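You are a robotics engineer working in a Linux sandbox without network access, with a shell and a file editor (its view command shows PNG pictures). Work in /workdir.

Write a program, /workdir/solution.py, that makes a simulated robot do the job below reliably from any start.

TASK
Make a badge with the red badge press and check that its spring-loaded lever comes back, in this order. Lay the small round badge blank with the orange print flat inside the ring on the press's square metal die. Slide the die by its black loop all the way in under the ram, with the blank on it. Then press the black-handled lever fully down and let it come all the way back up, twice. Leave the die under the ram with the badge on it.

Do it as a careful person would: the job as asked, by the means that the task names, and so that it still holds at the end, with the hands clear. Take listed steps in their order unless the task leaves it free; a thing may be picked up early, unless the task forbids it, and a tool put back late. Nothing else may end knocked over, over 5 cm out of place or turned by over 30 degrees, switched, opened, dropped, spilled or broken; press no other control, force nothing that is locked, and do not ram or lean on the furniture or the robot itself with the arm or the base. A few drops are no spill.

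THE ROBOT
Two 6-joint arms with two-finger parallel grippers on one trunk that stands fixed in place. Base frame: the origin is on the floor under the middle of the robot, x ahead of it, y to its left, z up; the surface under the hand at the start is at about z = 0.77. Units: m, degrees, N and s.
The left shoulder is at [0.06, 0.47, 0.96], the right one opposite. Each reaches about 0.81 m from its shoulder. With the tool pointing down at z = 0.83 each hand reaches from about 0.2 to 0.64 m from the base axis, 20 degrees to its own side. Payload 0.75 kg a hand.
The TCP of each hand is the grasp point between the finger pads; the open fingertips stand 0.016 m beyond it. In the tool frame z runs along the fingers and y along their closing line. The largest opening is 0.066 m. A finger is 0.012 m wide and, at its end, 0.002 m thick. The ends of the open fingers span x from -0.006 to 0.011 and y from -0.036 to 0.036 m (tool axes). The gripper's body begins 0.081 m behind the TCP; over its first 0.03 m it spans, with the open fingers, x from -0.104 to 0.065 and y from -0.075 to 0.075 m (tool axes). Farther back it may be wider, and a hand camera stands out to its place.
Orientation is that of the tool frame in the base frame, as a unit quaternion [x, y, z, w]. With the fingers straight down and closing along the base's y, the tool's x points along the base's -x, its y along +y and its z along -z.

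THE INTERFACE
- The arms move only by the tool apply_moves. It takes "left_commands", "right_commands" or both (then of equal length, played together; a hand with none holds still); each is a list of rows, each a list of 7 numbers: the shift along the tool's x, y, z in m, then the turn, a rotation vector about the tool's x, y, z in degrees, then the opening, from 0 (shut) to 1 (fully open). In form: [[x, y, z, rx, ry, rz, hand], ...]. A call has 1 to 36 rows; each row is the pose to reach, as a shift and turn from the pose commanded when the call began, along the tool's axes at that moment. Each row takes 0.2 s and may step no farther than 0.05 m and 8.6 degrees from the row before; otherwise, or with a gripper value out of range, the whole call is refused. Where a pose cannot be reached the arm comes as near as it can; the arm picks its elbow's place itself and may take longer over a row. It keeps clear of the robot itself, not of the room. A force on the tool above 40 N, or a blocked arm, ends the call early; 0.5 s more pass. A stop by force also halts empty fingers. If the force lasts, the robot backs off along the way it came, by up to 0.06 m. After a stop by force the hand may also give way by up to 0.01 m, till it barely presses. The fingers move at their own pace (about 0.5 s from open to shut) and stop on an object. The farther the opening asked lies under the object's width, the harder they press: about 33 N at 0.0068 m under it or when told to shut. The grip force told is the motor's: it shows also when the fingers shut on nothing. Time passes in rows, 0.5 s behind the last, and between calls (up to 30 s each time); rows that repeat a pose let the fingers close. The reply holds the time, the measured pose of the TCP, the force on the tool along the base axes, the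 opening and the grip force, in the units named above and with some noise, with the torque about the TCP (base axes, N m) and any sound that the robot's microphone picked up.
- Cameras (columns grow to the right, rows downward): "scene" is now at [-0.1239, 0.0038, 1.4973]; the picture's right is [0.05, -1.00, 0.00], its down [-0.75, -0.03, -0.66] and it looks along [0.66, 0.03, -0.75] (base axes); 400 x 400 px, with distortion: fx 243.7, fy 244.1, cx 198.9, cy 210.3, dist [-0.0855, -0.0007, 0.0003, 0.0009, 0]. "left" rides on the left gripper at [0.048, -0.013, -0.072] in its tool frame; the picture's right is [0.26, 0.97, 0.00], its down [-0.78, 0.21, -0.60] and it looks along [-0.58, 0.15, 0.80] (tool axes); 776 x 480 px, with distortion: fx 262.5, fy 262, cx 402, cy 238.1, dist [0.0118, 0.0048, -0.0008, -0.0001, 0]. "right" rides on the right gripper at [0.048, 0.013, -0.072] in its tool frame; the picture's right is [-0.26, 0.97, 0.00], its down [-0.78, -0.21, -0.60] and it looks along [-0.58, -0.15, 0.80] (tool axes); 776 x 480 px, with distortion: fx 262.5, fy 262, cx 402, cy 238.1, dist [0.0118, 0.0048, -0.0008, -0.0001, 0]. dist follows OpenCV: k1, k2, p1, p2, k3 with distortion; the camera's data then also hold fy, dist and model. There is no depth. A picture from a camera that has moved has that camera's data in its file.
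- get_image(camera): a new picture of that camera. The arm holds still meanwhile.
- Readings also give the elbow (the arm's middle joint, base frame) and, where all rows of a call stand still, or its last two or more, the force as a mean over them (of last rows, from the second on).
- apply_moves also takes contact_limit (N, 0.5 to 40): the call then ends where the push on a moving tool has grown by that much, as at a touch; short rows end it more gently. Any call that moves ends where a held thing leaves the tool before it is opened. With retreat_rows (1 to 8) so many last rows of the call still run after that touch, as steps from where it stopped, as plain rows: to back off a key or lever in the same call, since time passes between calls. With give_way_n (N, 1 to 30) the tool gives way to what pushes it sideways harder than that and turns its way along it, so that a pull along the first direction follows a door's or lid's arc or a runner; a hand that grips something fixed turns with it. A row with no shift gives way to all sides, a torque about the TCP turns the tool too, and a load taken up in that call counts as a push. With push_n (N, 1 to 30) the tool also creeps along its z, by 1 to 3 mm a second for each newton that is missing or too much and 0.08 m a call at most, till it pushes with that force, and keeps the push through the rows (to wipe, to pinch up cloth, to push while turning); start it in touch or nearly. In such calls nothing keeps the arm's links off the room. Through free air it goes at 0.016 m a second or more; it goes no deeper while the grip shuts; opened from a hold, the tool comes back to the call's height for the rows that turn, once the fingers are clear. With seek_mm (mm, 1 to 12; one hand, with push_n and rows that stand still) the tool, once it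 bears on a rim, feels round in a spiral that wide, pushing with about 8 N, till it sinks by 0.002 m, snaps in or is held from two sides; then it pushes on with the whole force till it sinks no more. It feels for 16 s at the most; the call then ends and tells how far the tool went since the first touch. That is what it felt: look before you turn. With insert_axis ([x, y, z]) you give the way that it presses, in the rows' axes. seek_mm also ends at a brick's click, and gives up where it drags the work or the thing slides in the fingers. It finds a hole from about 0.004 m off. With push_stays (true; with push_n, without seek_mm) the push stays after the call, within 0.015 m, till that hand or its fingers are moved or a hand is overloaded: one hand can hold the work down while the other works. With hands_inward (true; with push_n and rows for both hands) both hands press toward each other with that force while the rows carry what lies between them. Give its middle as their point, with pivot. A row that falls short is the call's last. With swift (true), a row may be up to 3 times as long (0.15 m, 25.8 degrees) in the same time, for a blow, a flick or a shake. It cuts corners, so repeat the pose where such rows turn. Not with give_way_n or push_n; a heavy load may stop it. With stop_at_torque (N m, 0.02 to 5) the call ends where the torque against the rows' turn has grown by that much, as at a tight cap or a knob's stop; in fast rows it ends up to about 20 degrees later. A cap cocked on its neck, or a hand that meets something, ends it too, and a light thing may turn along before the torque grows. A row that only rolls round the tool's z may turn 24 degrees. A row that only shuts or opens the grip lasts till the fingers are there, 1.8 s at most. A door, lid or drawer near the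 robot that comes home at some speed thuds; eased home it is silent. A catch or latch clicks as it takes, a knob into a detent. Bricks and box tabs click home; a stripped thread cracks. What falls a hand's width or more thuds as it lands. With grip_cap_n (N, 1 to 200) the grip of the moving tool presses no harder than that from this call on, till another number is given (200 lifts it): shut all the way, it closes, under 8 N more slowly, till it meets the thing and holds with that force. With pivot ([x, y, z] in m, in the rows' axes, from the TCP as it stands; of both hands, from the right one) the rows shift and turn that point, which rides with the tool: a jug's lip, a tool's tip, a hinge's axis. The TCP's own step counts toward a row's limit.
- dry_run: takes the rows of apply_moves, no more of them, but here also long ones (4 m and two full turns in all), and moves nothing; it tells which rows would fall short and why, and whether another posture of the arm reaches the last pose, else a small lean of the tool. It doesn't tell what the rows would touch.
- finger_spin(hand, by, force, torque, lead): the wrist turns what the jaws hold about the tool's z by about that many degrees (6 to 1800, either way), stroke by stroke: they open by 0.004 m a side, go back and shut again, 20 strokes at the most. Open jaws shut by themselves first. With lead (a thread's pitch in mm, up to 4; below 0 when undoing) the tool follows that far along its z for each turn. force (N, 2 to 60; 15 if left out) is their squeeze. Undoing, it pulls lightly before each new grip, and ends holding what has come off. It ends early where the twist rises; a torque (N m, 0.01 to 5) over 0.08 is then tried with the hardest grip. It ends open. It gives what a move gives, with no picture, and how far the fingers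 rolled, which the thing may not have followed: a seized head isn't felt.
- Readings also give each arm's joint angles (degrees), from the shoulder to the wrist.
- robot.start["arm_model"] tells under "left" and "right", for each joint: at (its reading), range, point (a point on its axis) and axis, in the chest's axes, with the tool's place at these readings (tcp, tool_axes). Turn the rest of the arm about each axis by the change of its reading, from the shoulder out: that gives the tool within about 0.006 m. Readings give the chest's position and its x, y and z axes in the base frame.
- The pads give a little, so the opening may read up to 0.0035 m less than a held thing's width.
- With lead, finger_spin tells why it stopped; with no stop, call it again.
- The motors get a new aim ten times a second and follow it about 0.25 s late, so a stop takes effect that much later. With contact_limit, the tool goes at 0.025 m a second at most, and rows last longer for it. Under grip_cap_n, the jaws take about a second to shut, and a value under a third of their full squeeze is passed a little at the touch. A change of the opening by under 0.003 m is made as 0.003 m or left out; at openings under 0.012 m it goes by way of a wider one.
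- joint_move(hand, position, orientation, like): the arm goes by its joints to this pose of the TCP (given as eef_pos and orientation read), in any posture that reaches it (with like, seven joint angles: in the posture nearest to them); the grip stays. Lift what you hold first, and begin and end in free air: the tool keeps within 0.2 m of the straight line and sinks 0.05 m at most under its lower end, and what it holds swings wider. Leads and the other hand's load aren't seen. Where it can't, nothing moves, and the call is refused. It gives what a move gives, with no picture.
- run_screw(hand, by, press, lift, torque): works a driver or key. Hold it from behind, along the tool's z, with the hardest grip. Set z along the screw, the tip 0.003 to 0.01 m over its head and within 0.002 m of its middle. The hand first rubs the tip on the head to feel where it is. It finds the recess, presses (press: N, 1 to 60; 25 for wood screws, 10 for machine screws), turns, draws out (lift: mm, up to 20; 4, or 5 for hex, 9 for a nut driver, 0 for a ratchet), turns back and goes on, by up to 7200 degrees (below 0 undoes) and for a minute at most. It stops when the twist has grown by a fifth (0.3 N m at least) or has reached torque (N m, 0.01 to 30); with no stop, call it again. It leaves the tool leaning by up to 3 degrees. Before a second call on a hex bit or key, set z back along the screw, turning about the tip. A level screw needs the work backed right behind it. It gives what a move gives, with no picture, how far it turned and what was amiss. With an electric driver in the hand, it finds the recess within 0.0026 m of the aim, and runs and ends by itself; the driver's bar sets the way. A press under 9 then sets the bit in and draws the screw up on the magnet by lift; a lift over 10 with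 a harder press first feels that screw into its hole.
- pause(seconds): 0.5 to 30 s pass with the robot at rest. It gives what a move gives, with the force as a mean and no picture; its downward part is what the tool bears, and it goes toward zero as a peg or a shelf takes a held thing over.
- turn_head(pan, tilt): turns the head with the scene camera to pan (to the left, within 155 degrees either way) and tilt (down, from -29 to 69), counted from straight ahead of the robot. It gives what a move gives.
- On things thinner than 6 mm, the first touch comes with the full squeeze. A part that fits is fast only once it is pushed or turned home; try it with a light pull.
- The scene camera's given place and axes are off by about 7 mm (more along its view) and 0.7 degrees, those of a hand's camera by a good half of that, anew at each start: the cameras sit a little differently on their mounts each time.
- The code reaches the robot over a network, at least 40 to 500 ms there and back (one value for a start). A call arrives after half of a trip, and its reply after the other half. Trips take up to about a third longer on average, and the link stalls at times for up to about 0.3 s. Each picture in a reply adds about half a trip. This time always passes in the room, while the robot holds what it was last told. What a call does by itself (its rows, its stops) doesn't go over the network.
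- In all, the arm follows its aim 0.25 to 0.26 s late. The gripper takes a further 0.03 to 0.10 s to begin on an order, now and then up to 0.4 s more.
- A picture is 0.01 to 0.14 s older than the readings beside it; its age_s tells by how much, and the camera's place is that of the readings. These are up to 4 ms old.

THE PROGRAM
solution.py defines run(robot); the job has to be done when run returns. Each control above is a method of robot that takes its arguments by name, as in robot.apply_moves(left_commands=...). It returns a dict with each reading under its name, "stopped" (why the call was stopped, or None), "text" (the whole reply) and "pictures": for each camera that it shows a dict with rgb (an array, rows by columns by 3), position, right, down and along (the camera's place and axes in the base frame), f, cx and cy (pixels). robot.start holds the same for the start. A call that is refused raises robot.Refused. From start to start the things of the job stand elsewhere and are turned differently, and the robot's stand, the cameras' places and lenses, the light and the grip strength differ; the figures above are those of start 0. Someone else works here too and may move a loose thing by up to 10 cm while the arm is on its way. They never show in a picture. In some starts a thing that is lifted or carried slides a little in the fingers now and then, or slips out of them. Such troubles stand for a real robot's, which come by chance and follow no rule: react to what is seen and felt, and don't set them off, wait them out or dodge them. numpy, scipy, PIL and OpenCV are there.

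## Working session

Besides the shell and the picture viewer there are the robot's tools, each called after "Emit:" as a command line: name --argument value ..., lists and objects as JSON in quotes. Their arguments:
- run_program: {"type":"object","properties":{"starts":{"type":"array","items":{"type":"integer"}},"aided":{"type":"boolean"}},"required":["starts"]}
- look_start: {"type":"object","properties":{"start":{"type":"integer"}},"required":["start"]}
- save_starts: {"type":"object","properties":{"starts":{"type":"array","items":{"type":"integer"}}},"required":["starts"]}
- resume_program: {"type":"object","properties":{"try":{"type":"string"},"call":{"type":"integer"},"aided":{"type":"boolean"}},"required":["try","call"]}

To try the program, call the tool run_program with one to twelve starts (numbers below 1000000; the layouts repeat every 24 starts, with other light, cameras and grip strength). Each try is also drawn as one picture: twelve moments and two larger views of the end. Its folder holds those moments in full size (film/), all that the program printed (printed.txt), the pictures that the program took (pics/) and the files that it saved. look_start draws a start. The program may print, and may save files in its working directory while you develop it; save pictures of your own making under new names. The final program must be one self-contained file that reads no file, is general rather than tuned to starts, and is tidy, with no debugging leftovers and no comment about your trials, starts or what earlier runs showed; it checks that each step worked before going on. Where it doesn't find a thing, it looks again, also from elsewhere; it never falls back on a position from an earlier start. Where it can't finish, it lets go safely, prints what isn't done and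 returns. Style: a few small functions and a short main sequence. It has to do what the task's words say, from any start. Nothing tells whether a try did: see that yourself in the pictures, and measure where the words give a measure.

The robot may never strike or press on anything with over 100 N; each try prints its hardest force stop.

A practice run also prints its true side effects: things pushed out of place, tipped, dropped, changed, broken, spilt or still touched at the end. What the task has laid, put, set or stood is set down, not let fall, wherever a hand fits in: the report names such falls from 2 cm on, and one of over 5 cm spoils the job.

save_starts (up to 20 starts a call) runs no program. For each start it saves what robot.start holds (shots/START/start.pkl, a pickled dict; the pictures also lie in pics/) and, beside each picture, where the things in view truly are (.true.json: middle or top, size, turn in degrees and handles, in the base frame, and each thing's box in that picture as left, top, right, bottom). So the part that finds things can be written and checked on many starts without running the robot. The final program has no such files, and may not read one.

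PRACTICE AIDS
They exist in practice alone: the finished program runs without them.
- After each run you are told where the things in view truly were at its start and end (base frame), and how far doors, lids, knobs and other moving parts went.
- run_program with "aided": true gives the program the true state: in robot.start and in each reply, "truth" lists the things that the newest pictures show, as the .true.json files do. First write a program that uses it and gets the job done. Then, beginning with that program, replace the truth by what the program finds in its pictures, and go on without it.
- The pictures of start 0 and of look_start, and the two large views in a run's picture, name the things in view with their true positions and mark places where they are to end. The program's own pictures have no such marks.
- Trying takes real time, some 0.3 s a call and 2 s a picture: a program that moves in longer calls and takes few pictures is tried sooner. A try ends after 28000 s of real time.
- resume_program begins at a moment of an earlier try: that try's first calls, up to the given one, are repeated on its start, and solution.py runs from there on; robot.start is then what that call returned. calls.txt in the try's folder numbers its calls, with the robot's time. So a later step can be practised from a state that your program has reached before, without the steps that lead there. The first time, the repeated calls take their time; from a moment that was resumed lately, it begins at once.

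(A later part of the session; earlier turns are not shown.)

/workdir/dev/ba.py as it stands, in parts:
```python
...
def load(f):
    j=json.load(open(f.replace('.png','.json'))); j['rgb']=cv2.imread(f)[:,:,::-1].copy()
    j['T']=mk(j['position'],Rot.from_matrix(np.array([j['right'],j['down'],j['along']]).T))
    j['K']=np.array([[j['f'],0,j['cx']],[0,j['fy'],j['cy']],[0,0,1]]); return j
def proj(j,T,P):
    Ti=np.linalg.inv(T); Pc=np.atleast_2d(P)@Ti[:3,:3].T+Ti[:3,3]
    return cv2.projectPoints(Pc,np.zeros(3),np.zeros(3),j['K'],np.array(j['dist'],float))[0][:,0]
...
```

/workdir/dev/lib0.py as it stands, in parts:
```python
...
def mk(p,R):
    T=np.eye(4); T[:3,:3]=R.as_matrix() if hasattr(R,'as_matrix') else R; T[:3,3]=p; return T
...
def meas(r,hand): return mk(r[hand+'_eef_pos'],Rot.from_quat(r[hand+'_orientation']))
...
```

View /workdir/m.png

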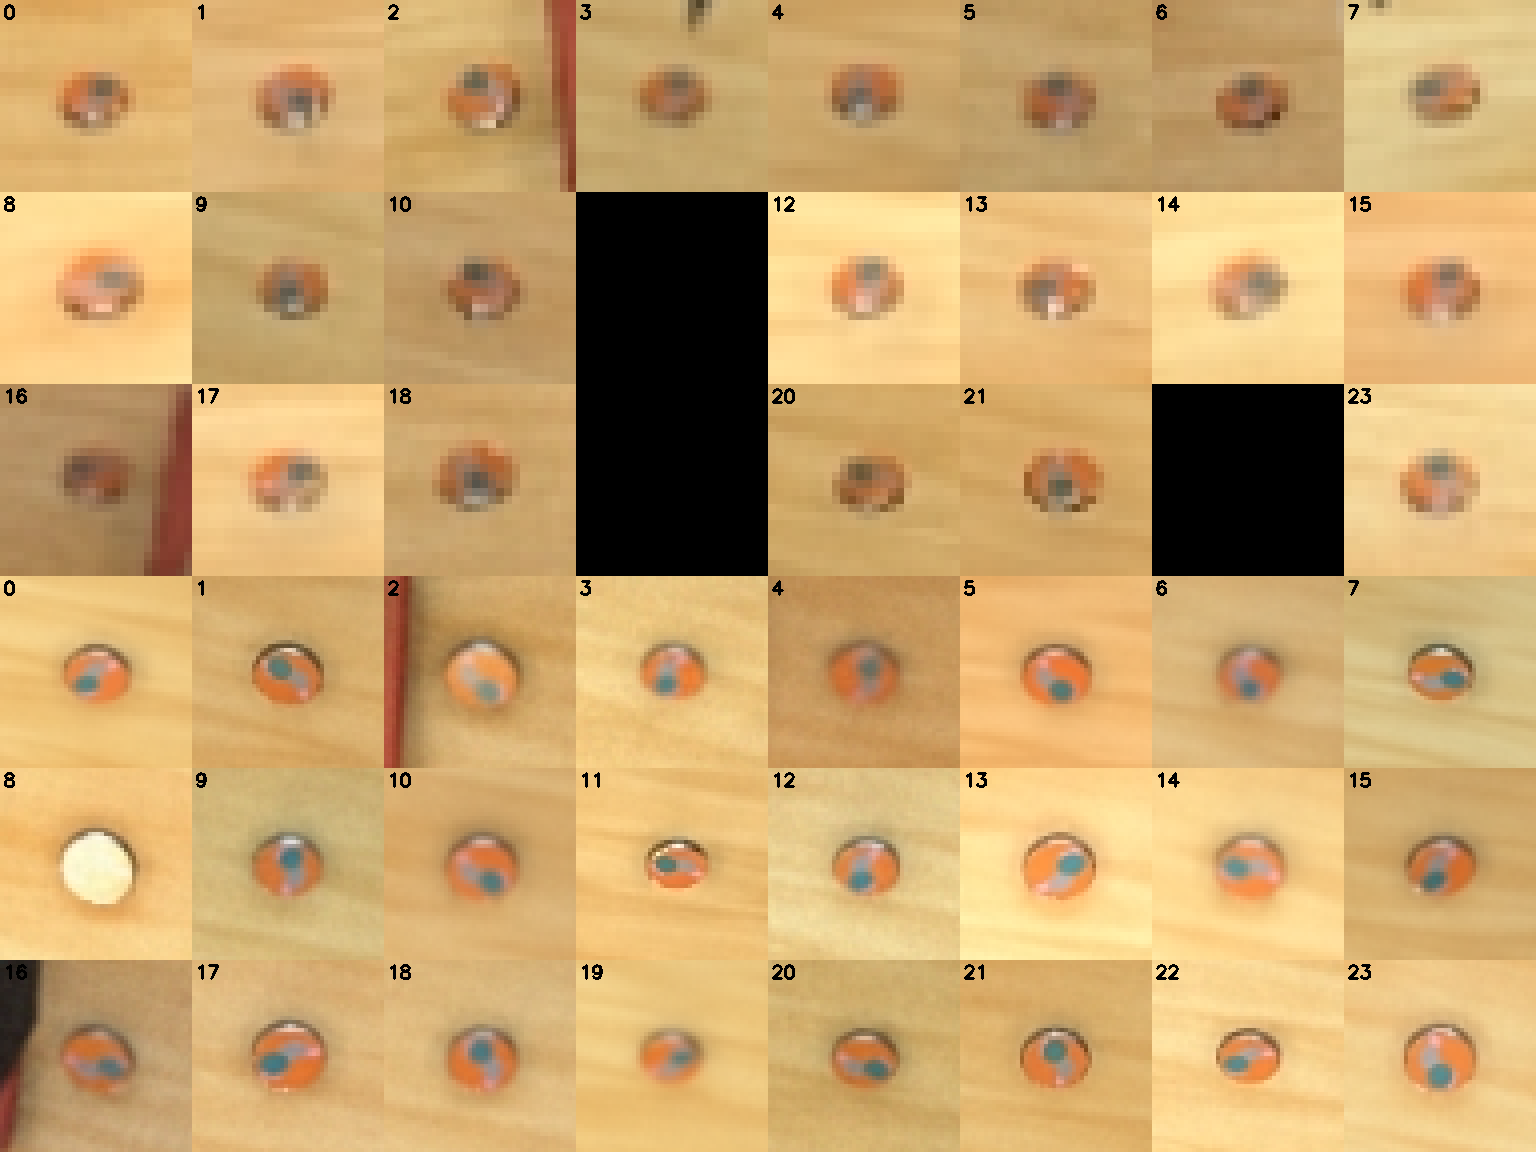

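View /workdir/m1.png

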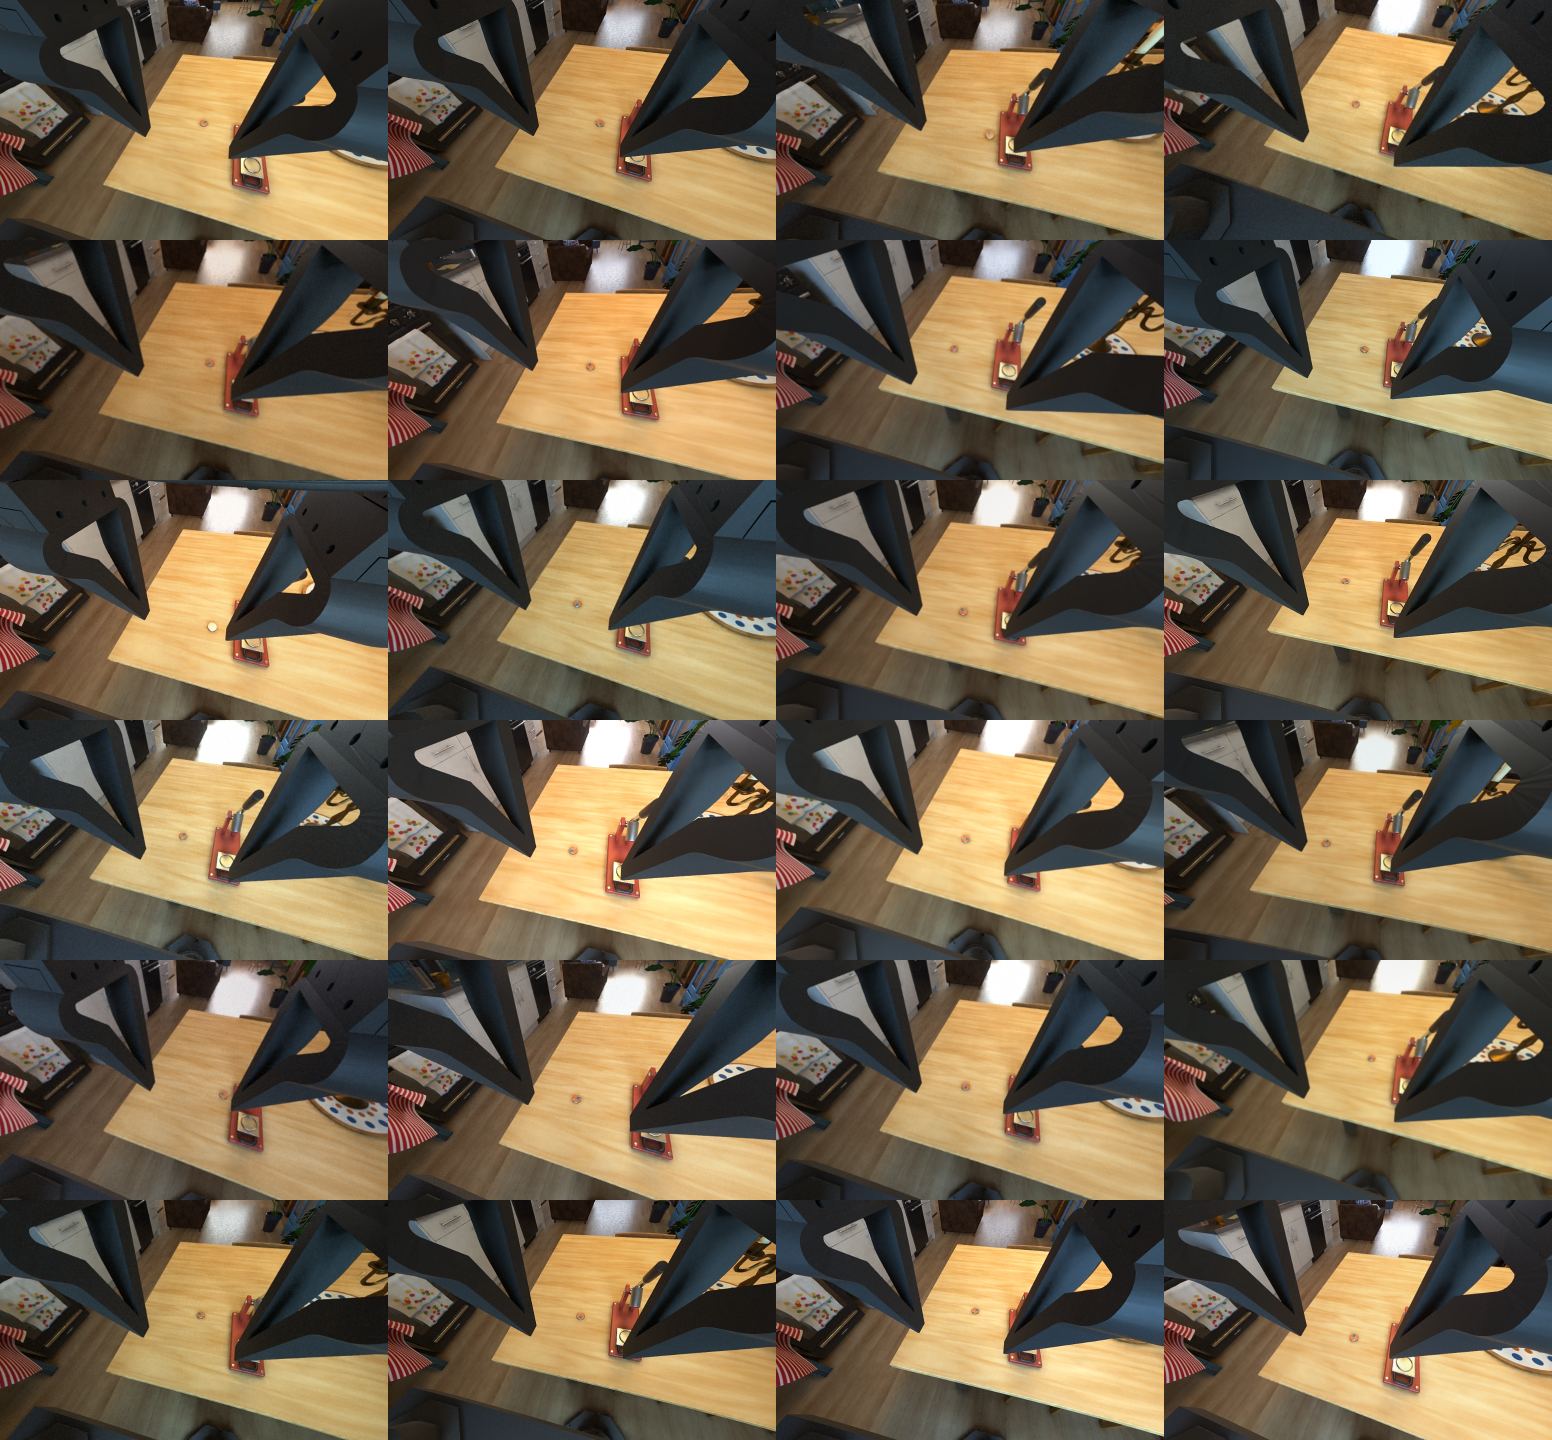

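```bash
cd /workdir; cat > dev/v2.py <<'E'
import sys; sys.path.insert(0,'dev')
from lib0 import *
from ba import proj
A=[]
for s in range(24):
    d=pickle.load(open(f'shots/{s}/start.pkl','rb')); j=d['pictures']['left']
    j['T']=mk(j['position'],Rot.from_matrix(np.array([j['right'],j['down'],j['along']]).T)); j['K']=np.array([[j['f'],0,j['cx']],[0,j['fy'],j['cy']],[0,0,1]])
    M=np.linalg.inv(meas(d,'left'))@j['T']
    print(s,M[:3,3]*1000,M[:3,2],M[:3,0])
    if s<12:
      for sy in(1,-1):
        P=np.array([[.004,sy*.033,.016],[-.004,sy*.033,.016]]); uv=proj(j,M,P); u,v=uv.mean(0).astype(int)
        c=cv2.resize(j['rgb'][v-32:v+32,u-32:u+32,::-1],None,fx=4,fy=4,interpolation=cv2.INTER_CUBIC)
        c=(255*(c/255.)**.6).astype(np.uint8)
        for p in uv: cv2.circle(c,tuple(((p-[u-32,v-32]+.5)*4).astype(int)),3,(0,255,0),1)
        A.append(c[::-1,::-1])
cv2.imwrite('m.png',np.vstack([np.hstack(A[i:i+6]) for i in range(0,24,6)]))
E
python3 dev/v2.py
```

```text
0 [ 48.235  -12.12   -72.4112] [-0.5777  0.1528  0.8018] [0.256  0.9667 0.0002]
1 [ 47.8362 -12.7638 -72.5922] [-0.5774  0.154   0.8018] [ 0.2561  0.9666 -0.0013]
2 [ 48.7339 -12.5768 -72.2383] [-0.5776  0.1535  0.8018] [ 0.2555  0.9668 -0.001 ]
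3 [ 47.9902 -12.5196 -72.5111] [-0.5767  0.1558  0.8019] [ 0.2582  0.9661 -0.002 ]
4 [ 47.7357 -13.2191 -72.523 ] [-0.575   0.1541  0.8035] [ 0.2577  0.9662 -0.0009]
5 [ 48.1105 -12.0158 -72.4106] [-0.5778  0.1505  0.8022] [0.2556 0.9668 0.0027]
6 [ 47.9165 -12.6232 -72.6127] [-0.578   0.1521  0.8017] [0.2549 0.967  0.0004]
7 [ 48.2351 -13.3199 -72.4208] [-0.577   0.155   0.8019] [ 0.2576  0.9662 -0.0014]
8 [ 47.6345 -12.7207 -72.3196] [-0.5761  0.1514  0.8033] [0.2561 0.9666 0.0015]
9 [ 48.7523 -13.0629 -72.1916] [-0.5782  0.1527  0.8015] [0.2553 0.9669 0.    ]
10 [ 49.0351 -12.7748 -72.4385] [-0.5763  0.1537  0.8026] [ 0.2557  0.9668 -0.0015]
11 [ 48.7531 -12.6181 -72.2151] [-0.5765  0.1542  0.8024] [ 0.2568  0.9665 -0.0012]
12 [ 48.235  -12.4199 -72.4136] [-0.5775  0.1544  0.8016] [ 0.2556  0.9668 -0.0021]
13 [ 48.935  -12.9199 -72.4134] [-0.5761  0.1512  0.8033] [0.255  0.9669 0.0008]
14 [ 47.9362 -12.4183 -72.6154] [-0.5762  0.1518  0.8031] [0.2556 0.9668 0.0007]
15 [ 47.7096 -12.7688 -72.5458] [-0.5773  0.1548  0.8017] [ 0.2568  0.9665 -0.0017]
16 [ 47.7805 -13.2195 -72.4282] [-0.5787  0.1535  0.801 ] [ 0.2547  0.967  -0.0013]
17 [ 47.6813 -12.7187 -72.5249] [-0.5775  0.1528  0.802 ] [ 0.2542  0.9671 -0.0011]
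18 [ 47.8538 -12.6704 -72.3492] [-0.5779  0.1531  0.8017] [0.2566 0.9665 0.0004]
19 [ 47.754  -13.0144 -72.4262] [-0.5774  0.1531  0.802 ] [0.2567 0.9665 0.0004]
20 [ 48.1548 -12.171  -72.3418] [-0.5775  0.1525  0.802 ] [0.2564 0.9666 0.0008]
21 [ 48.391  -13.4179 -72.7167] [-0.5771  0.1547  0.8019] [ 0.2574  0.9663 -0.0012]
22 [ 48.517  -13.168  -72.4872] [-0.5777  0.1542  0.8015] [ 0.2569  0.9664 -0.0007]
23 [ 48.0806 -12.5743 -72.447 ] [-0.5783  0.1533  0.8013] [0.2564 0.9666 0.0002]
```

View /workdir/m.png

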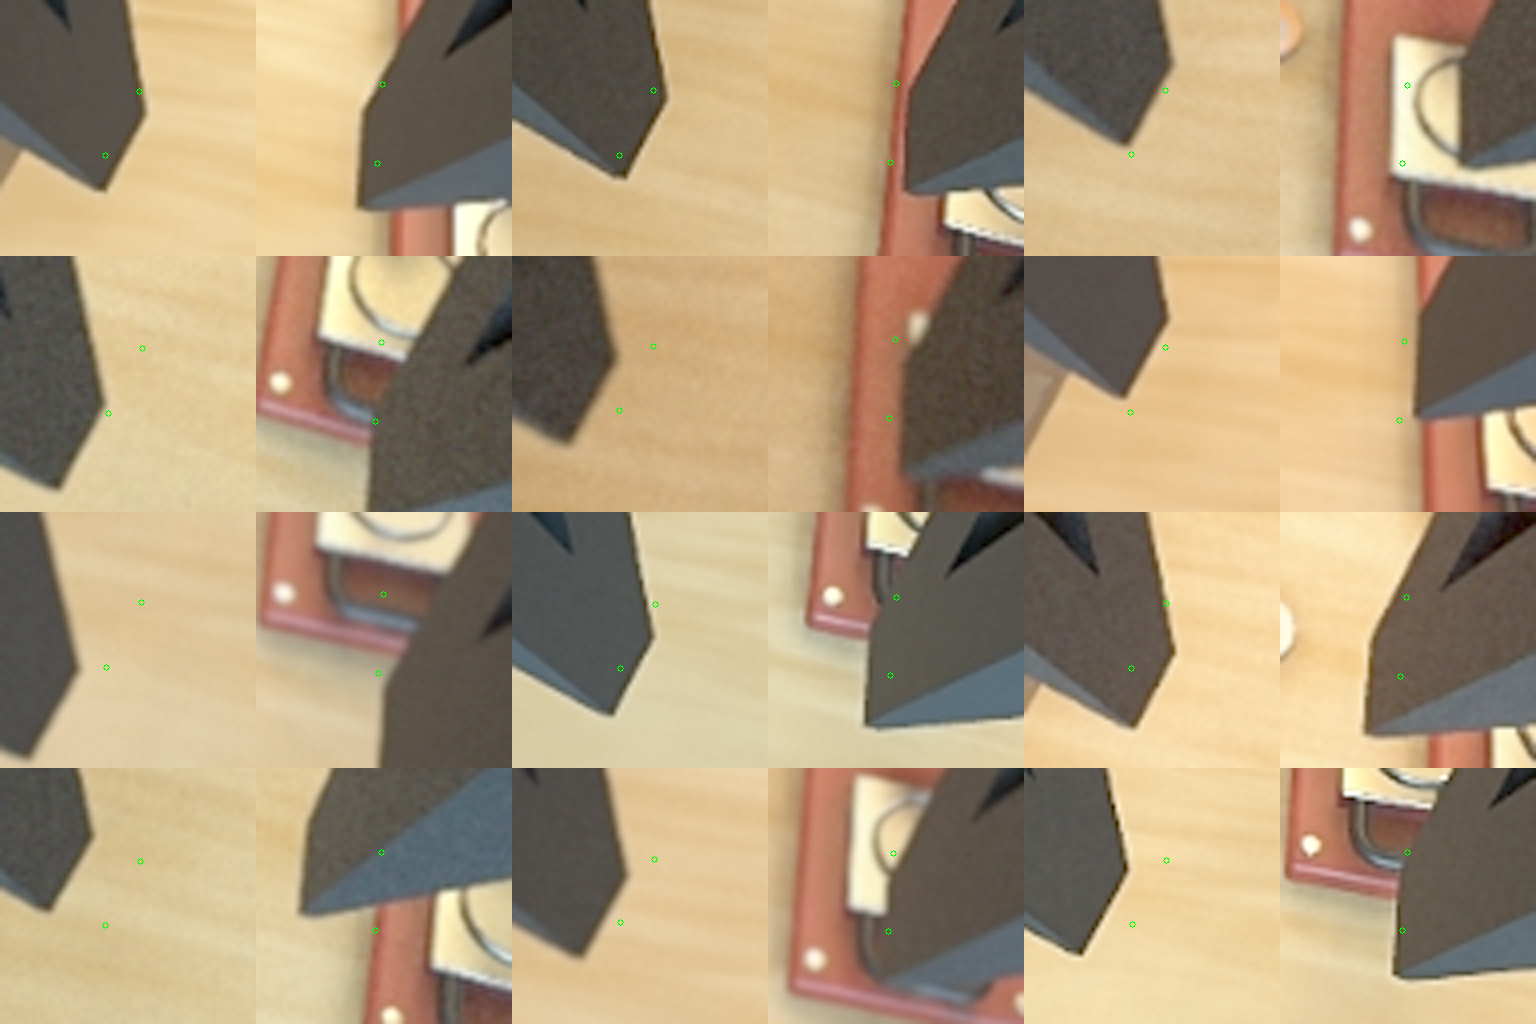

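```bash
cd /workdir; cat > dev/fing.py <<'E'
import sys; sys.path.insert(0,'dev')
from lib0 import *
from ba import proj
from scipy.optimize import least_squares
from scipy.ndimage import map_coordinates
D=[]
for s in range(24):
    d=pickle.load(open(f'shots/{s}/start.pkl','rb')); j=d['pictures']['left']
    j['K']=np.array([[j['f'],0,j['cx']],[0,j['fy'],j['cy']],[0,0,1]])
    j['g']=cv2.GaussianBlur(j['rgb'][...,0].astype(np.float32),(0,0),0.8); D.append(j)
al=np.array([-0.5772,0.1534,0.8020]); rt=np.array([0.2562,0.9666,0.]); 
M0=mk([.0482,-.0128,-.0724],Rot.from_matrix(np.array([rt,np.cross(al,rt),al]).T))
def model(p,g=.066):
    xb,xc,k1,k2,k3,t=p; P=[];Q=[]
    for sy in(1,-1):
        B=np.array([xb,sy*g/2,.016]);C=np.array([xc,sy*g/2,.016]);B2=B+[0,sy*t,0]
        for a,b,n in((B2+.025*np.array([k1,sy*k2,-1]),B2,12),(B,C,8),(C,C+.04*np.array([-k3,0,-1]),14)):
            w=np.linspace(.15,.85,n)[:,None]; P.append(a+(b-a)*w); Q.append(np.tile((b-a)/np.linalg.norm(b-a)*sy,(n,1)))
    return np.vstack(P),np.vstack(Q)
def pn(j,M,P,Q):
    uv=proj(j,M,P); t=proj(j,M,P+1e-4*Q)-uv; t/=np.linalg.norm(t,axis=1)[:,None]
    return uv,np.c_[t[:,1],-t[:,0]]
def samp(g,uv): return map_coordinates(g,[uv[...,1],uv[...,0]],order=1,mode='nearest')
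p=np.array([.0045,-.0045,.2,.25,.15,.002])
# first guess from hand-read corners of start 0
def MM(x): return M0@mk(x[:3],Rot.from_rotvec(x[3:]))
X=np.zeros((24,6))
for it in range(5):
    P,Q=model(p); obs=[]
    for s,j in enumerate(D):
        if it<2:
            best=None
            for dz in np.arange(-.014,.0141,.002):
                uv,n=pn(j,MM(np.array([0,0,dz,0,0,0])),P,Q)
                sh=np.stack(np.meshgrid(np.arange(-36,37,2),np.arange(-36,37,2)),-1).reshape(-1,1,2)
                c=np.clip(samp(j['g'],uv+sh+3*n)-samp(j['g'],uv+sh-3*n),-60,60).mean(1)
                k=c.argmax()
                if best is None or c[k]>best[0]: best=(c[k],dz,sh[k,0])
            X[s]=[-best[2][0]/262*.1,-best[2][1]/262*.1,best[1],0,0,0]
            if it==0: print(s,best)
        uv,n=pn(j,MM(X[s]),P,Q); R=[10,6,4,3,3][it]; t=np.arange(-R,R+.1,.25)
        pr=samp(j['g'],uv[:,None]+t[None,:,None]*n[:,None]); gr=np.gradient(pr,axis=1)*4
        k=gr.argmax(1); w=np.clip(gr-.5*gr.max(1)[:,None],0,None)*(np.abs(t[None]-t[k][:,None])<2.5); off=(w*t).sum(1)/(w.sum(1)+1e-9)
        obs.append((uv+off[:,None]*n,n,np.clip(gr.max(1)/25,0,1)))
    def res(x):
        P,Q=model(x[:6]); out=[(x[5:6]-.002)/.0002]
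        for s,j in enumerate(D):
            e=x[6+6*s:12+6*s]; o,n,w=obs[s]
            out+=[((proj(j,MM(e),P)-o)*n).sum(1)*w/.3,e/np.r_[.003,.003,.005,[.005]*3]]
        return np.concatenate(out)
    r=least_squares(res,np.r_[p,X.ravel()],x_scale=.001,loss='soft_l1',max_nfev=12)
    p=r.x[:6]; X=r.x[6:].reshape(24,6); print(p,np.median(np.abs(r.fun))*.3)
print((X*np.r_[[1000]*3,[57.3]*3]).round(2)); print(X.mean(0)*1000,X.std(0)*1000)
A=[]
P,Q=model(p)
for s in range(6):
    j=D[s]; c=cv2.resize(j['rgb'][130:330,230:570,::-1],None,fx=2,fy=2,interpolation=cv2.INTER_CUBIC)
    for q in proj(j,MM(X[s]),P): cv2.circle(c,tuple(((q-[230,130]+.5)*2).astype(int)),1,(0,255,0),1)
    A.append(c[::-1,::-1])
cv2.imwrite('m.png',np.vstack([np.hstack(A[i:i+2]) for i in range(0,6,2)]))
E
time python3 dev/fing.py
```

```text
0 (np.float32(13.48179), np.float64(0.007999999999999998), array([  2, -36]))
1 (np.float32(11.104191), np.float64(-0.014), array([-26, -28]))
2 (np.float32(14.394544), np.float64(0.014), array([16,  6]))
3 (np.float32(18.305344), np.float64(-0.014), array([ 2, 12]))
4 (np.float32(7.5947194), np.float64(-0.014), array([-4,  8]))
5 (np.float32(14.272255), np.float64(-0.014), array([-34, -26]))
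6 (np.float32(15.853767), np.float64(0.012000000000000002), array([26, 36]))
7 (np.float32(16.15687), np.float64(-0.014), array([-4, 34]))
8 (np.float32(13.616886), np.float64(-0.01), array([-30, -36]))
9 (np.float32(12.49822), np.float64(-0.008), array([-22, -14]))
10 (np.float32(12.291149), np.float64(-0.014), array([-2, 20]))
11 (np.float32(14.654215), np.float64(-0.014), array([-6, 32]))
12 (np.float32(17.930532), np.float64(-0.014), array([-12,  22]))
13 (np.float32(10.9595785), np.float64(-0.008), array([ -6, -10]))
14 (np.float32(7.492505), np.float64(-0.004), array([-36, -14]))
15 (np.float32(11.589189), np.float64(-0.014), array([-4, 20]))
16 (np.float32(13.76311), np.float64(0.007999999999999998), array([ -4, -30]))
17 (np.float32(6.994884), np.float64(0.006), array([-26,  36]))
18 (np.float32(12.182246), np.float64(-0.012), array([-24, -30]))
19 (np.float32(14.02679), np.float64(-0.012), array([-18,  36]))
20 (np.float32(7.2791176), np.float64(-0.014), array([-14,   4]))
21 (np.float32(13.681268), np.float64(-0.014), array([-18,  16]))
22 (np.float32(7.02145), np.float64(-0.014), array([-20, -18]))
23 (np.float32(11.074781), np.float64(0.014), array([ 18, -32]))
[ 0.0044 -0.0037  0.1999  0.2498  0.15    0.0019] 0.4500929644207845
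[ 0.0047 -0.004   0.1997  0.2497  0.15    0.0014] 0.22394846229420337
[-0.0002 -0.0081  0.2093  0.2201  0.143   0.0038] 0.14442548434798816
[-0.0006 -0.0083  0.212   0.22    0.143   0.004 ] 0.10290067369543819
[-0.0007 -0.0085  0.2177  0.2208  0.1431  0.0037] 0.09365789927555472
[[ -2.86  13.43  16.43   0.26  -0.43  -0.34]
 [  8.49  12.44  -9.39  -0.24  -0.06   0.03]
 [ -6.71   3.38  19.2    1.44  -0.19  -0.28]
 [ -1.76  -0.93 -13.48  -0.28   0.33   0.08]
 [ -0.12  -2.78  -9.58  -0.14  -0.1   -0.03]
 [ 11.44  15.39  -7.56   0.44  -0.04  -0.08]
 [-10.06  -9.89  13.99  -0.95   0.16   0.51]
 [  0.89 -11.49 -12.52  -0.29   0.21   0.32]
 [ 10.98  19.75  -6.94   0.38   0.03  -0.2 ]
 [  8.08   9.26  -8.99  -0.18   0.02   0.08]
 [  0.29  -6.32 -13.1   -0.07   0.19   0.2 ]
 [  1.67  -8.56 -13.59  -0.16  -0.11  -0.11]
 [  3.57  -7.42 -10.77  -0.07  -0.04   0.15]
 [  0.22   6.33  -3.24   0.03  -0.16  -0.01]
 [ 13.85   8.4   -3.34  -0.     0.04  -0.32]
 [-16.52  -1.39  12.56  -0.1    1.62   2.52]
 [  0.87  15.79  10.82   0.55  -0.    -0.13]
 [  6.34 -12.17   9.81  -0.01   0.16  -0.14]
 [  9.78  17.85 -11.62   0.27  -0.01  -0.1 ]
 [  1.72 -15.45   2.44  -0.3    0.65   0.85]
 [  4.    -3.76  -9.1   -0.03  -0.03  -0.04]
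 [  5.43  -5.71  -9.33   0.12  -0.33  -0.13]
 [  6.52   8.5  -10.12   0.12  -0.07  -0.2 ]
 [ -6.36  16.98  16.67   0.02  -0.08  -0.06]]
[ 2.0735  2.5688 -2.1139  0.6038  1.2902  1.8779] [ 7.0491 10.7668 11.1581  7.2825  6.7293  9.8879]
real	0m17.872s
user	0m22.166s
sys	0m0.420s
```

View /workdir/m.png

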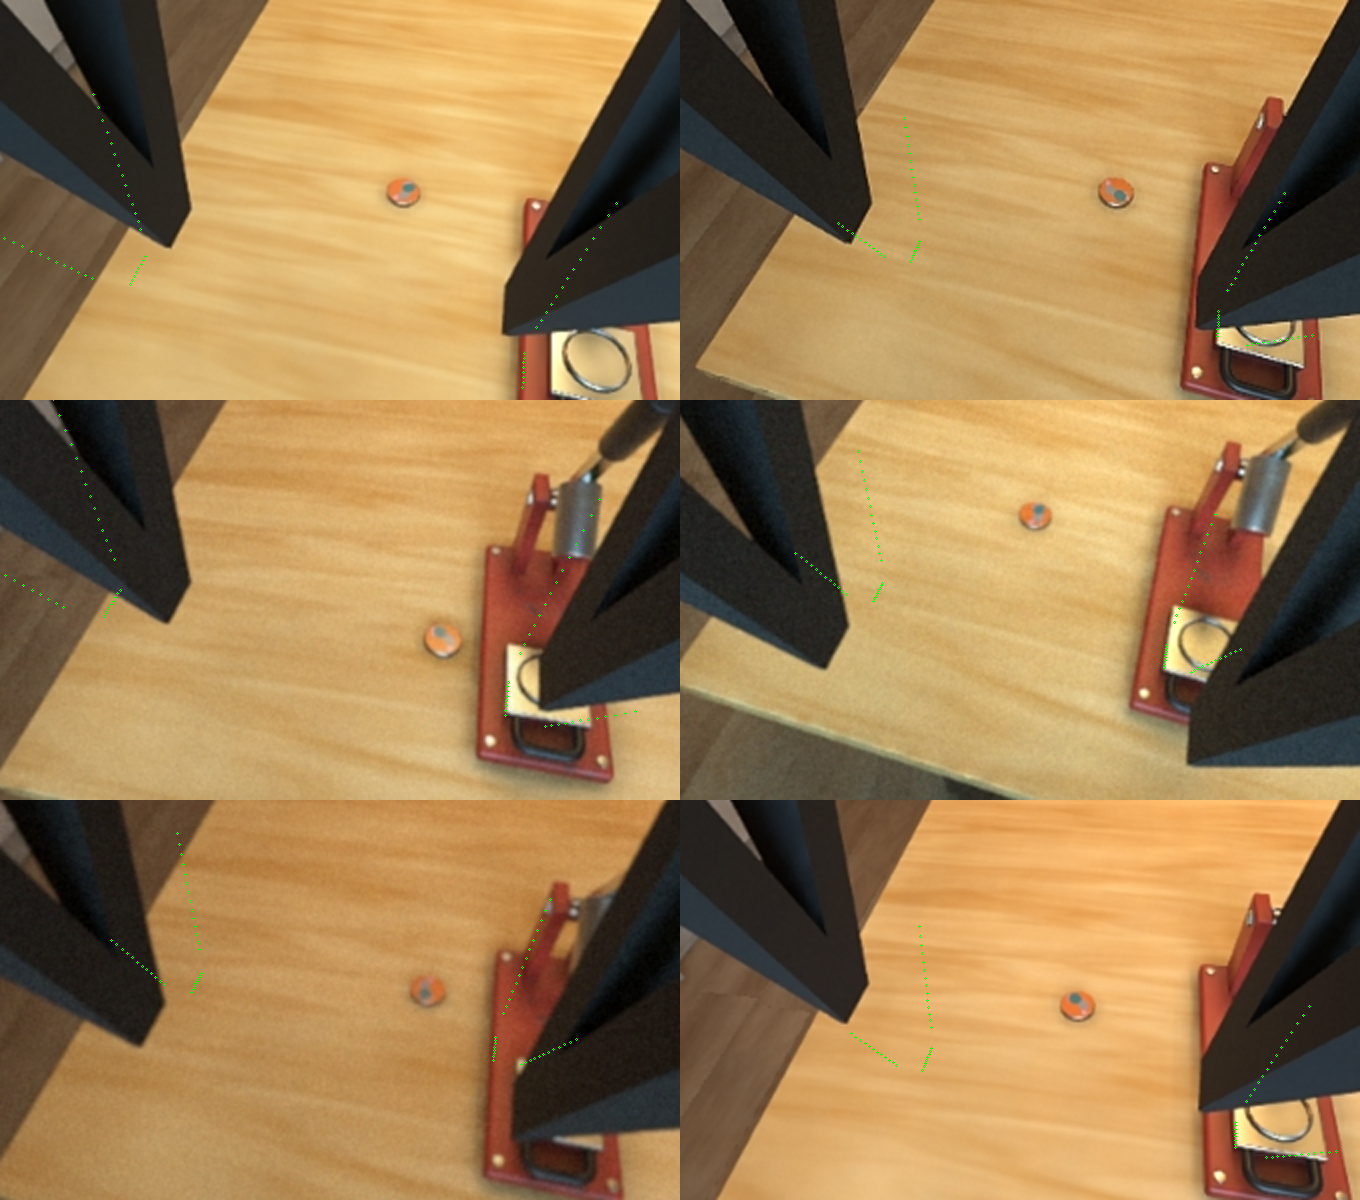

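```bash
cd /workdir; sed -i 's/return uv,np.c_\[t\[:,1\],-t\[:,0\]\]/return uv,np.c_[-t[:,1],t[:,0]]/; s/max_nfev=12/max_nfev=40/' dev/fing.py; time python3 dev/fing.py
```

```text
0 (np.float32(50.09469), np.float64(-0.004), array([  0, -14]))
1 (np.float32(55.22448), np.float64(0.0), array([ -4, -10]))
2 (np.float32(56.43695), np.float64(0.006), array([-8,  4]))
3 (np.float32(49.63085), np.float64(0.006), array([  4, -22]))
4 (np.float32(50.952885), np.float64(0.006), array([  6, -10]))
5 (np.float32(56.6914), np.float64(0.002), array([-4,  2]))
6 (np.float32(48.799614), np.float64(0.007999999999999998), array([ 10, -26]))
7 (np.float32(54.207077), np.float64(-0.004), array([  4, -16]))
8 (np.float32(55.137604), np.float64(-0.006), array([  2, -20]))
9 (np.float32(57.53179), np.float64(-0.004), array([16,  2]))
10 (np.float32(48.6197), np.float64(0.002), array([  4, -10]))
11 (np.float32(55.775883), np.float64(0.004000000000000002), array([ 6, -8]))
12 (np.float32(48.31027), np.float64(0.002), array([  4, -16]))
13 (np.float32(55.093227), np.float64(0.004000000000000002), array([  0, -12]))
14 (np.float32(55.26325), np.float64(0.0), array([ 4, -8]))
15 (np.float32(56.962738), np.float64(0.002), array([10,  0]))
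16 (np.float32(53.60319), np.float64(-0.006), array([-8,  0]))
17 (np.float32(45.745586), np.float64(0.012000000000000002), array([-10, -28]))
18 (np.float32(57.20364), np.float64(-0.002), array([ 8, -4]))
19 (np.float32(51.95929), np.float64(0.004000000000000002), array([  4, -16]))
20 (np.float32(45.39345), np.float64(0.006), array([ -4, -12]))
21 (np.float32(53.48476), np.float64(0.006), array([-4, -8]))
22 (np.float32(56.955788), np.float64(-0.002), array([ 2, -4]))
23 (np.float32(56.318027), np.float64(0.002), array([ 12, -10]))
[ 0.007  -0.0024  0.268   0.2327  0.1645  0.0028] 0.101451115891255
[ 0.0073 -0.0025  0.2726  0.2204  0.1638  0.002 ] 0.09379078237067857
[ 0.0075 -0.0025  0.2746  0.209   0.1637  0.0017] 0.08997865403929377
[ 0.0075 -0.0025  0.2744  0.211   0.1636  0.0017] 0.09111902316806078
[ 0.0075 -0.0025  0.2743  0.2112  0.1636  0.0017] 0.09130395318612129
[[ 4.61  2.78 -5.    0.45 -1.86 -1.17]
 [ 5.07  0.74 -1.45  0.24 -1.67 -0.41]
 [ 5.28 -3.41  4.88  0.54 -1.07  0.11]
 [ 2.03  4.24  3.37 -0.3  -1.68 -0.95]
 [ 2.03  0.1   5.33  0.01 -1.86 -0.45]
 [ 4.51 -1.98  0.69  0.92 -1.44 -0.67]
 [ 0.65  3.79  7.59 -1.11 -1.72 -0.95]
 [ 3.05  3.15 -5.07  0.36 -1.98 -0.59]
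 [ 2.85  4.75 -8.07  0.09 -1.76 -0.47]
 [ 0.04 -1.29 -5.25  1.46 -2.78 -0.41]
 [ 2.34 -0.03  1.54 -0.08 -1.64 -0.73]
 [ 2.4   0.    3.22  0.35 -2.02 -0.45]
 [ 2.5   2.56  0.78 -0.18 -1.95 -0.77]
 [ 3.4   1.08  2.72  0.08 -1.38 -0.38]
 [ 2.64 -0.14 -0.9   0.41 -1.94 -0.36]
 [ 1.9  -2.12  1.39  0.63 -2.66 -0.52]
 [ 6.18  0.09 -8.2   1.55 -1.25 -0.59]
 [ 4.5   2.88 12.68 -1.23 -1.05 -0.53]
 [ 2.37 -0.76 -0.7   0.8  -2.26 -0.29]
 [ 2.88  1.68  3.03 -0.18 -1.96 -0.84]
 [ 4.66  1.15  3.54  0.01 -1.48 -0.81]
 [ 4.16 -0.47  4.49 -0.18 -1.42 -0.21]
 [ 3.18 -0.54 -3.62  0.61 -1.96 -0.48]
 [ 0.23  0.53  1.23  0.06 -2.1  -0.74]]
[  3.061    0.7838   0.7595   3.8555 -31.1923  -9.9283] [ 1.5485  2.0582  4.8388 11.0103  7.3112  4.6939]
real	0m24.839s
user	0m33.540s
sys	0m0.286s
```

View /workdir/m.png

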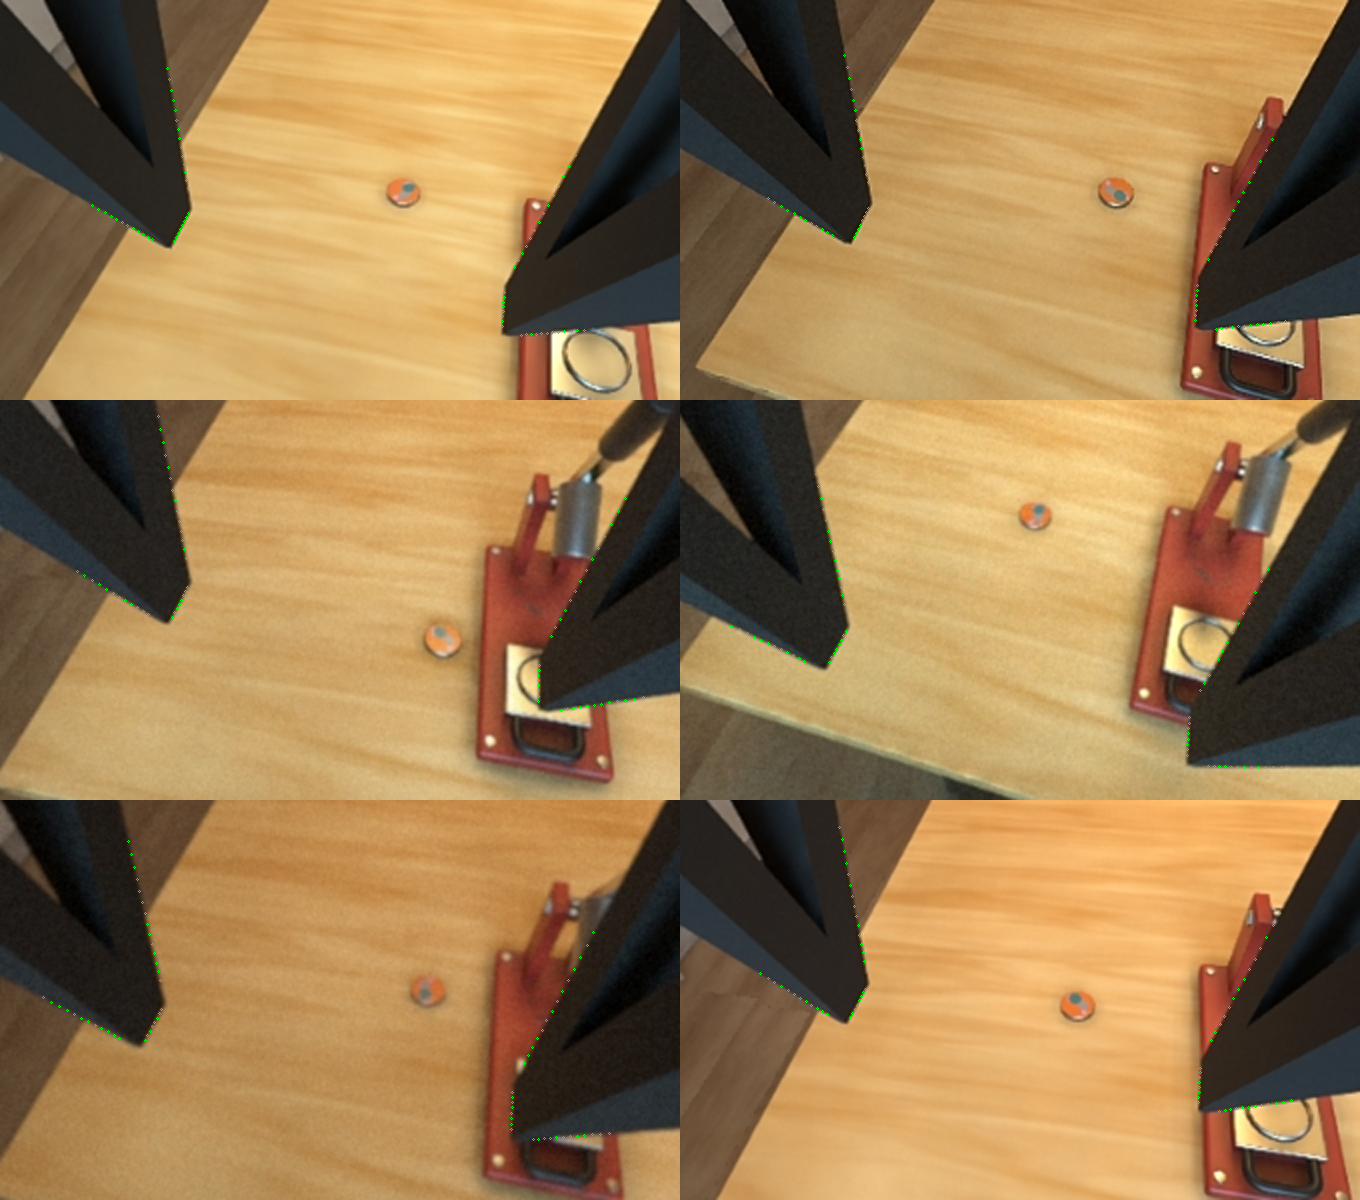

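```bash
cd /workdir; python3 - <<'E'
s=open('dev/fing.py').read()
s=s.replace("""    xb,xc,k1,k2,k3,t=p; P=[];Q=[]
    for sy in(1,-1):
        B=np.array([xb,sy*g/2,.016]);C=np.array([xc,sy*g/2,.016]);B2=B+[0,sy*t,0]""","""    P=[];Q=[]
    for sy,pp in((1,p[:8]),(-1,p[:8])):
        xb,xc,k1,k2,k3,t,k4,dz=pp
        B=np.array([xb,sy*g/2,.016]);C=np.array([xc,sy*g/2,.016+dz]);B2=B+[0,sy*t,0]""")
s=s.replace("np.array([-k3,0,-1])","np.array([-k3,sy*k4,-1])")
s=s.replace("p=np.array([.0045,-.0045,.2,.25,.15,.002])","p=np.array([.0075,-.0025,.27,.21,.16,.002,0,0])")
s=s.replace("model(x[:6])","model(x[:8])").replace("x[6+6*s:12+6*s]","x[8+6*s:14+6*s]").replace("p=r.x[:6]; X=r.x[6:]","p=r.x[:8]; X=r.x[8:]")
s=s.replace("if it==0: print(s,best)","pass").replace("out=[(x[5:6]-.002)/.0002]","out=[(x[5:6]-.002)/.001]")
open('dev/fing.py','w').write(s)
E
time python3 dev/fing.py
```

```text
[ 0.0078 -0.0019  0.2301  0.3423  0.3184  0.0026  0.077   0.0001] 0.0786780406595351
[ 0.0078 -0.0018  0.2216  0.3739  0.3436  0.0026  0.0895  0.0001] 0.07529370773349664
[ 0.0078 -0.0018  0.2125  0.4012  0.3502  0.0026  0.0932  0.0001] 0.07005041086680423
[ 0.0078 -0.0018  0.2124  0.4016  0.3512  0.0026  0.0938  0.0001] 0.07034784906436571
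[ 0.0078 -0.0018  0.2126  0.401   0.3512  0.0026  0.0938  0.0001] 0.06994664675608718
[[ 1.39  1.33 -5.34 -0.01 -0.24 -0.78]
 [ 2.19 -0.47 -1.77 -0.07 -0.16 -0.03]
 [ 2.91 -4.81  4.63  0.13  0.26  0.43]
 [-1.22  4.13  3.41 -0.02  0.03 -0.35]
 [-1.37 -0.41  5.35  0.13 -0.    0.13]
 [ 1.44 -3.91  0.48  0.2   0.19 -0.34]
 [-2.87  4.26  7.87 -0.41  0.19 -0.21]
 [-0.55  1.72 -5.28 -0.09 -0.19 -0.12]
 [-0.8   3.46 -8.33 -0.28  0.    0.04]
 [-5.23 -4.01 -4.92  0.44 -0.13  0.14]
 [-0.89 -0.75  1.48 -0.05  0.07 -0.13]
 [-1.19 -0.93  3.23  0.23 -0.08  0.09]
 [-0.87  2.03  0.68 -0.12 -0.2  -0.23]
 [ 0.42  0.39  2.62  0.06  0.22  0.1 ]
 [-1.38 -1.68 -0.98 -0.05  0.15  0.13]
 [-2.19 -3.75  1.45  0.16 -0.47 -0.  ]
 [ 3.45 -2.62 -8.74  0.43  0.11 -0.35]
 [ 2.54  3.94 12.78 -0.17  0.1  -0.01]
 [-1.56 -2.38 -0.73  0.31 -0.21  0.2 ]
 [-0.42  1.18  2.97 -0.09 -0.19 -0.29]
 [ 1.96  0.54  3.36  0.01 -0.02 -0.39]
 [ 1.27 -1.14  4.37 -0.15  0.17  0.27]
 [-0.86 -2.45 -3.77 -0.04  0.11 -0.03]
 [-4.22 -0.55  1.51 -0.1   0.24 -0.06]]
[-0.3354 -0.2859  0.68    0.3412 -0.0203 -1.3079] [2.1335 2.6197 4.9355 3.5004 3.2321 4.464 ]
real	0m28.751s
user	0m36.907s
sys	0m0.380s
```

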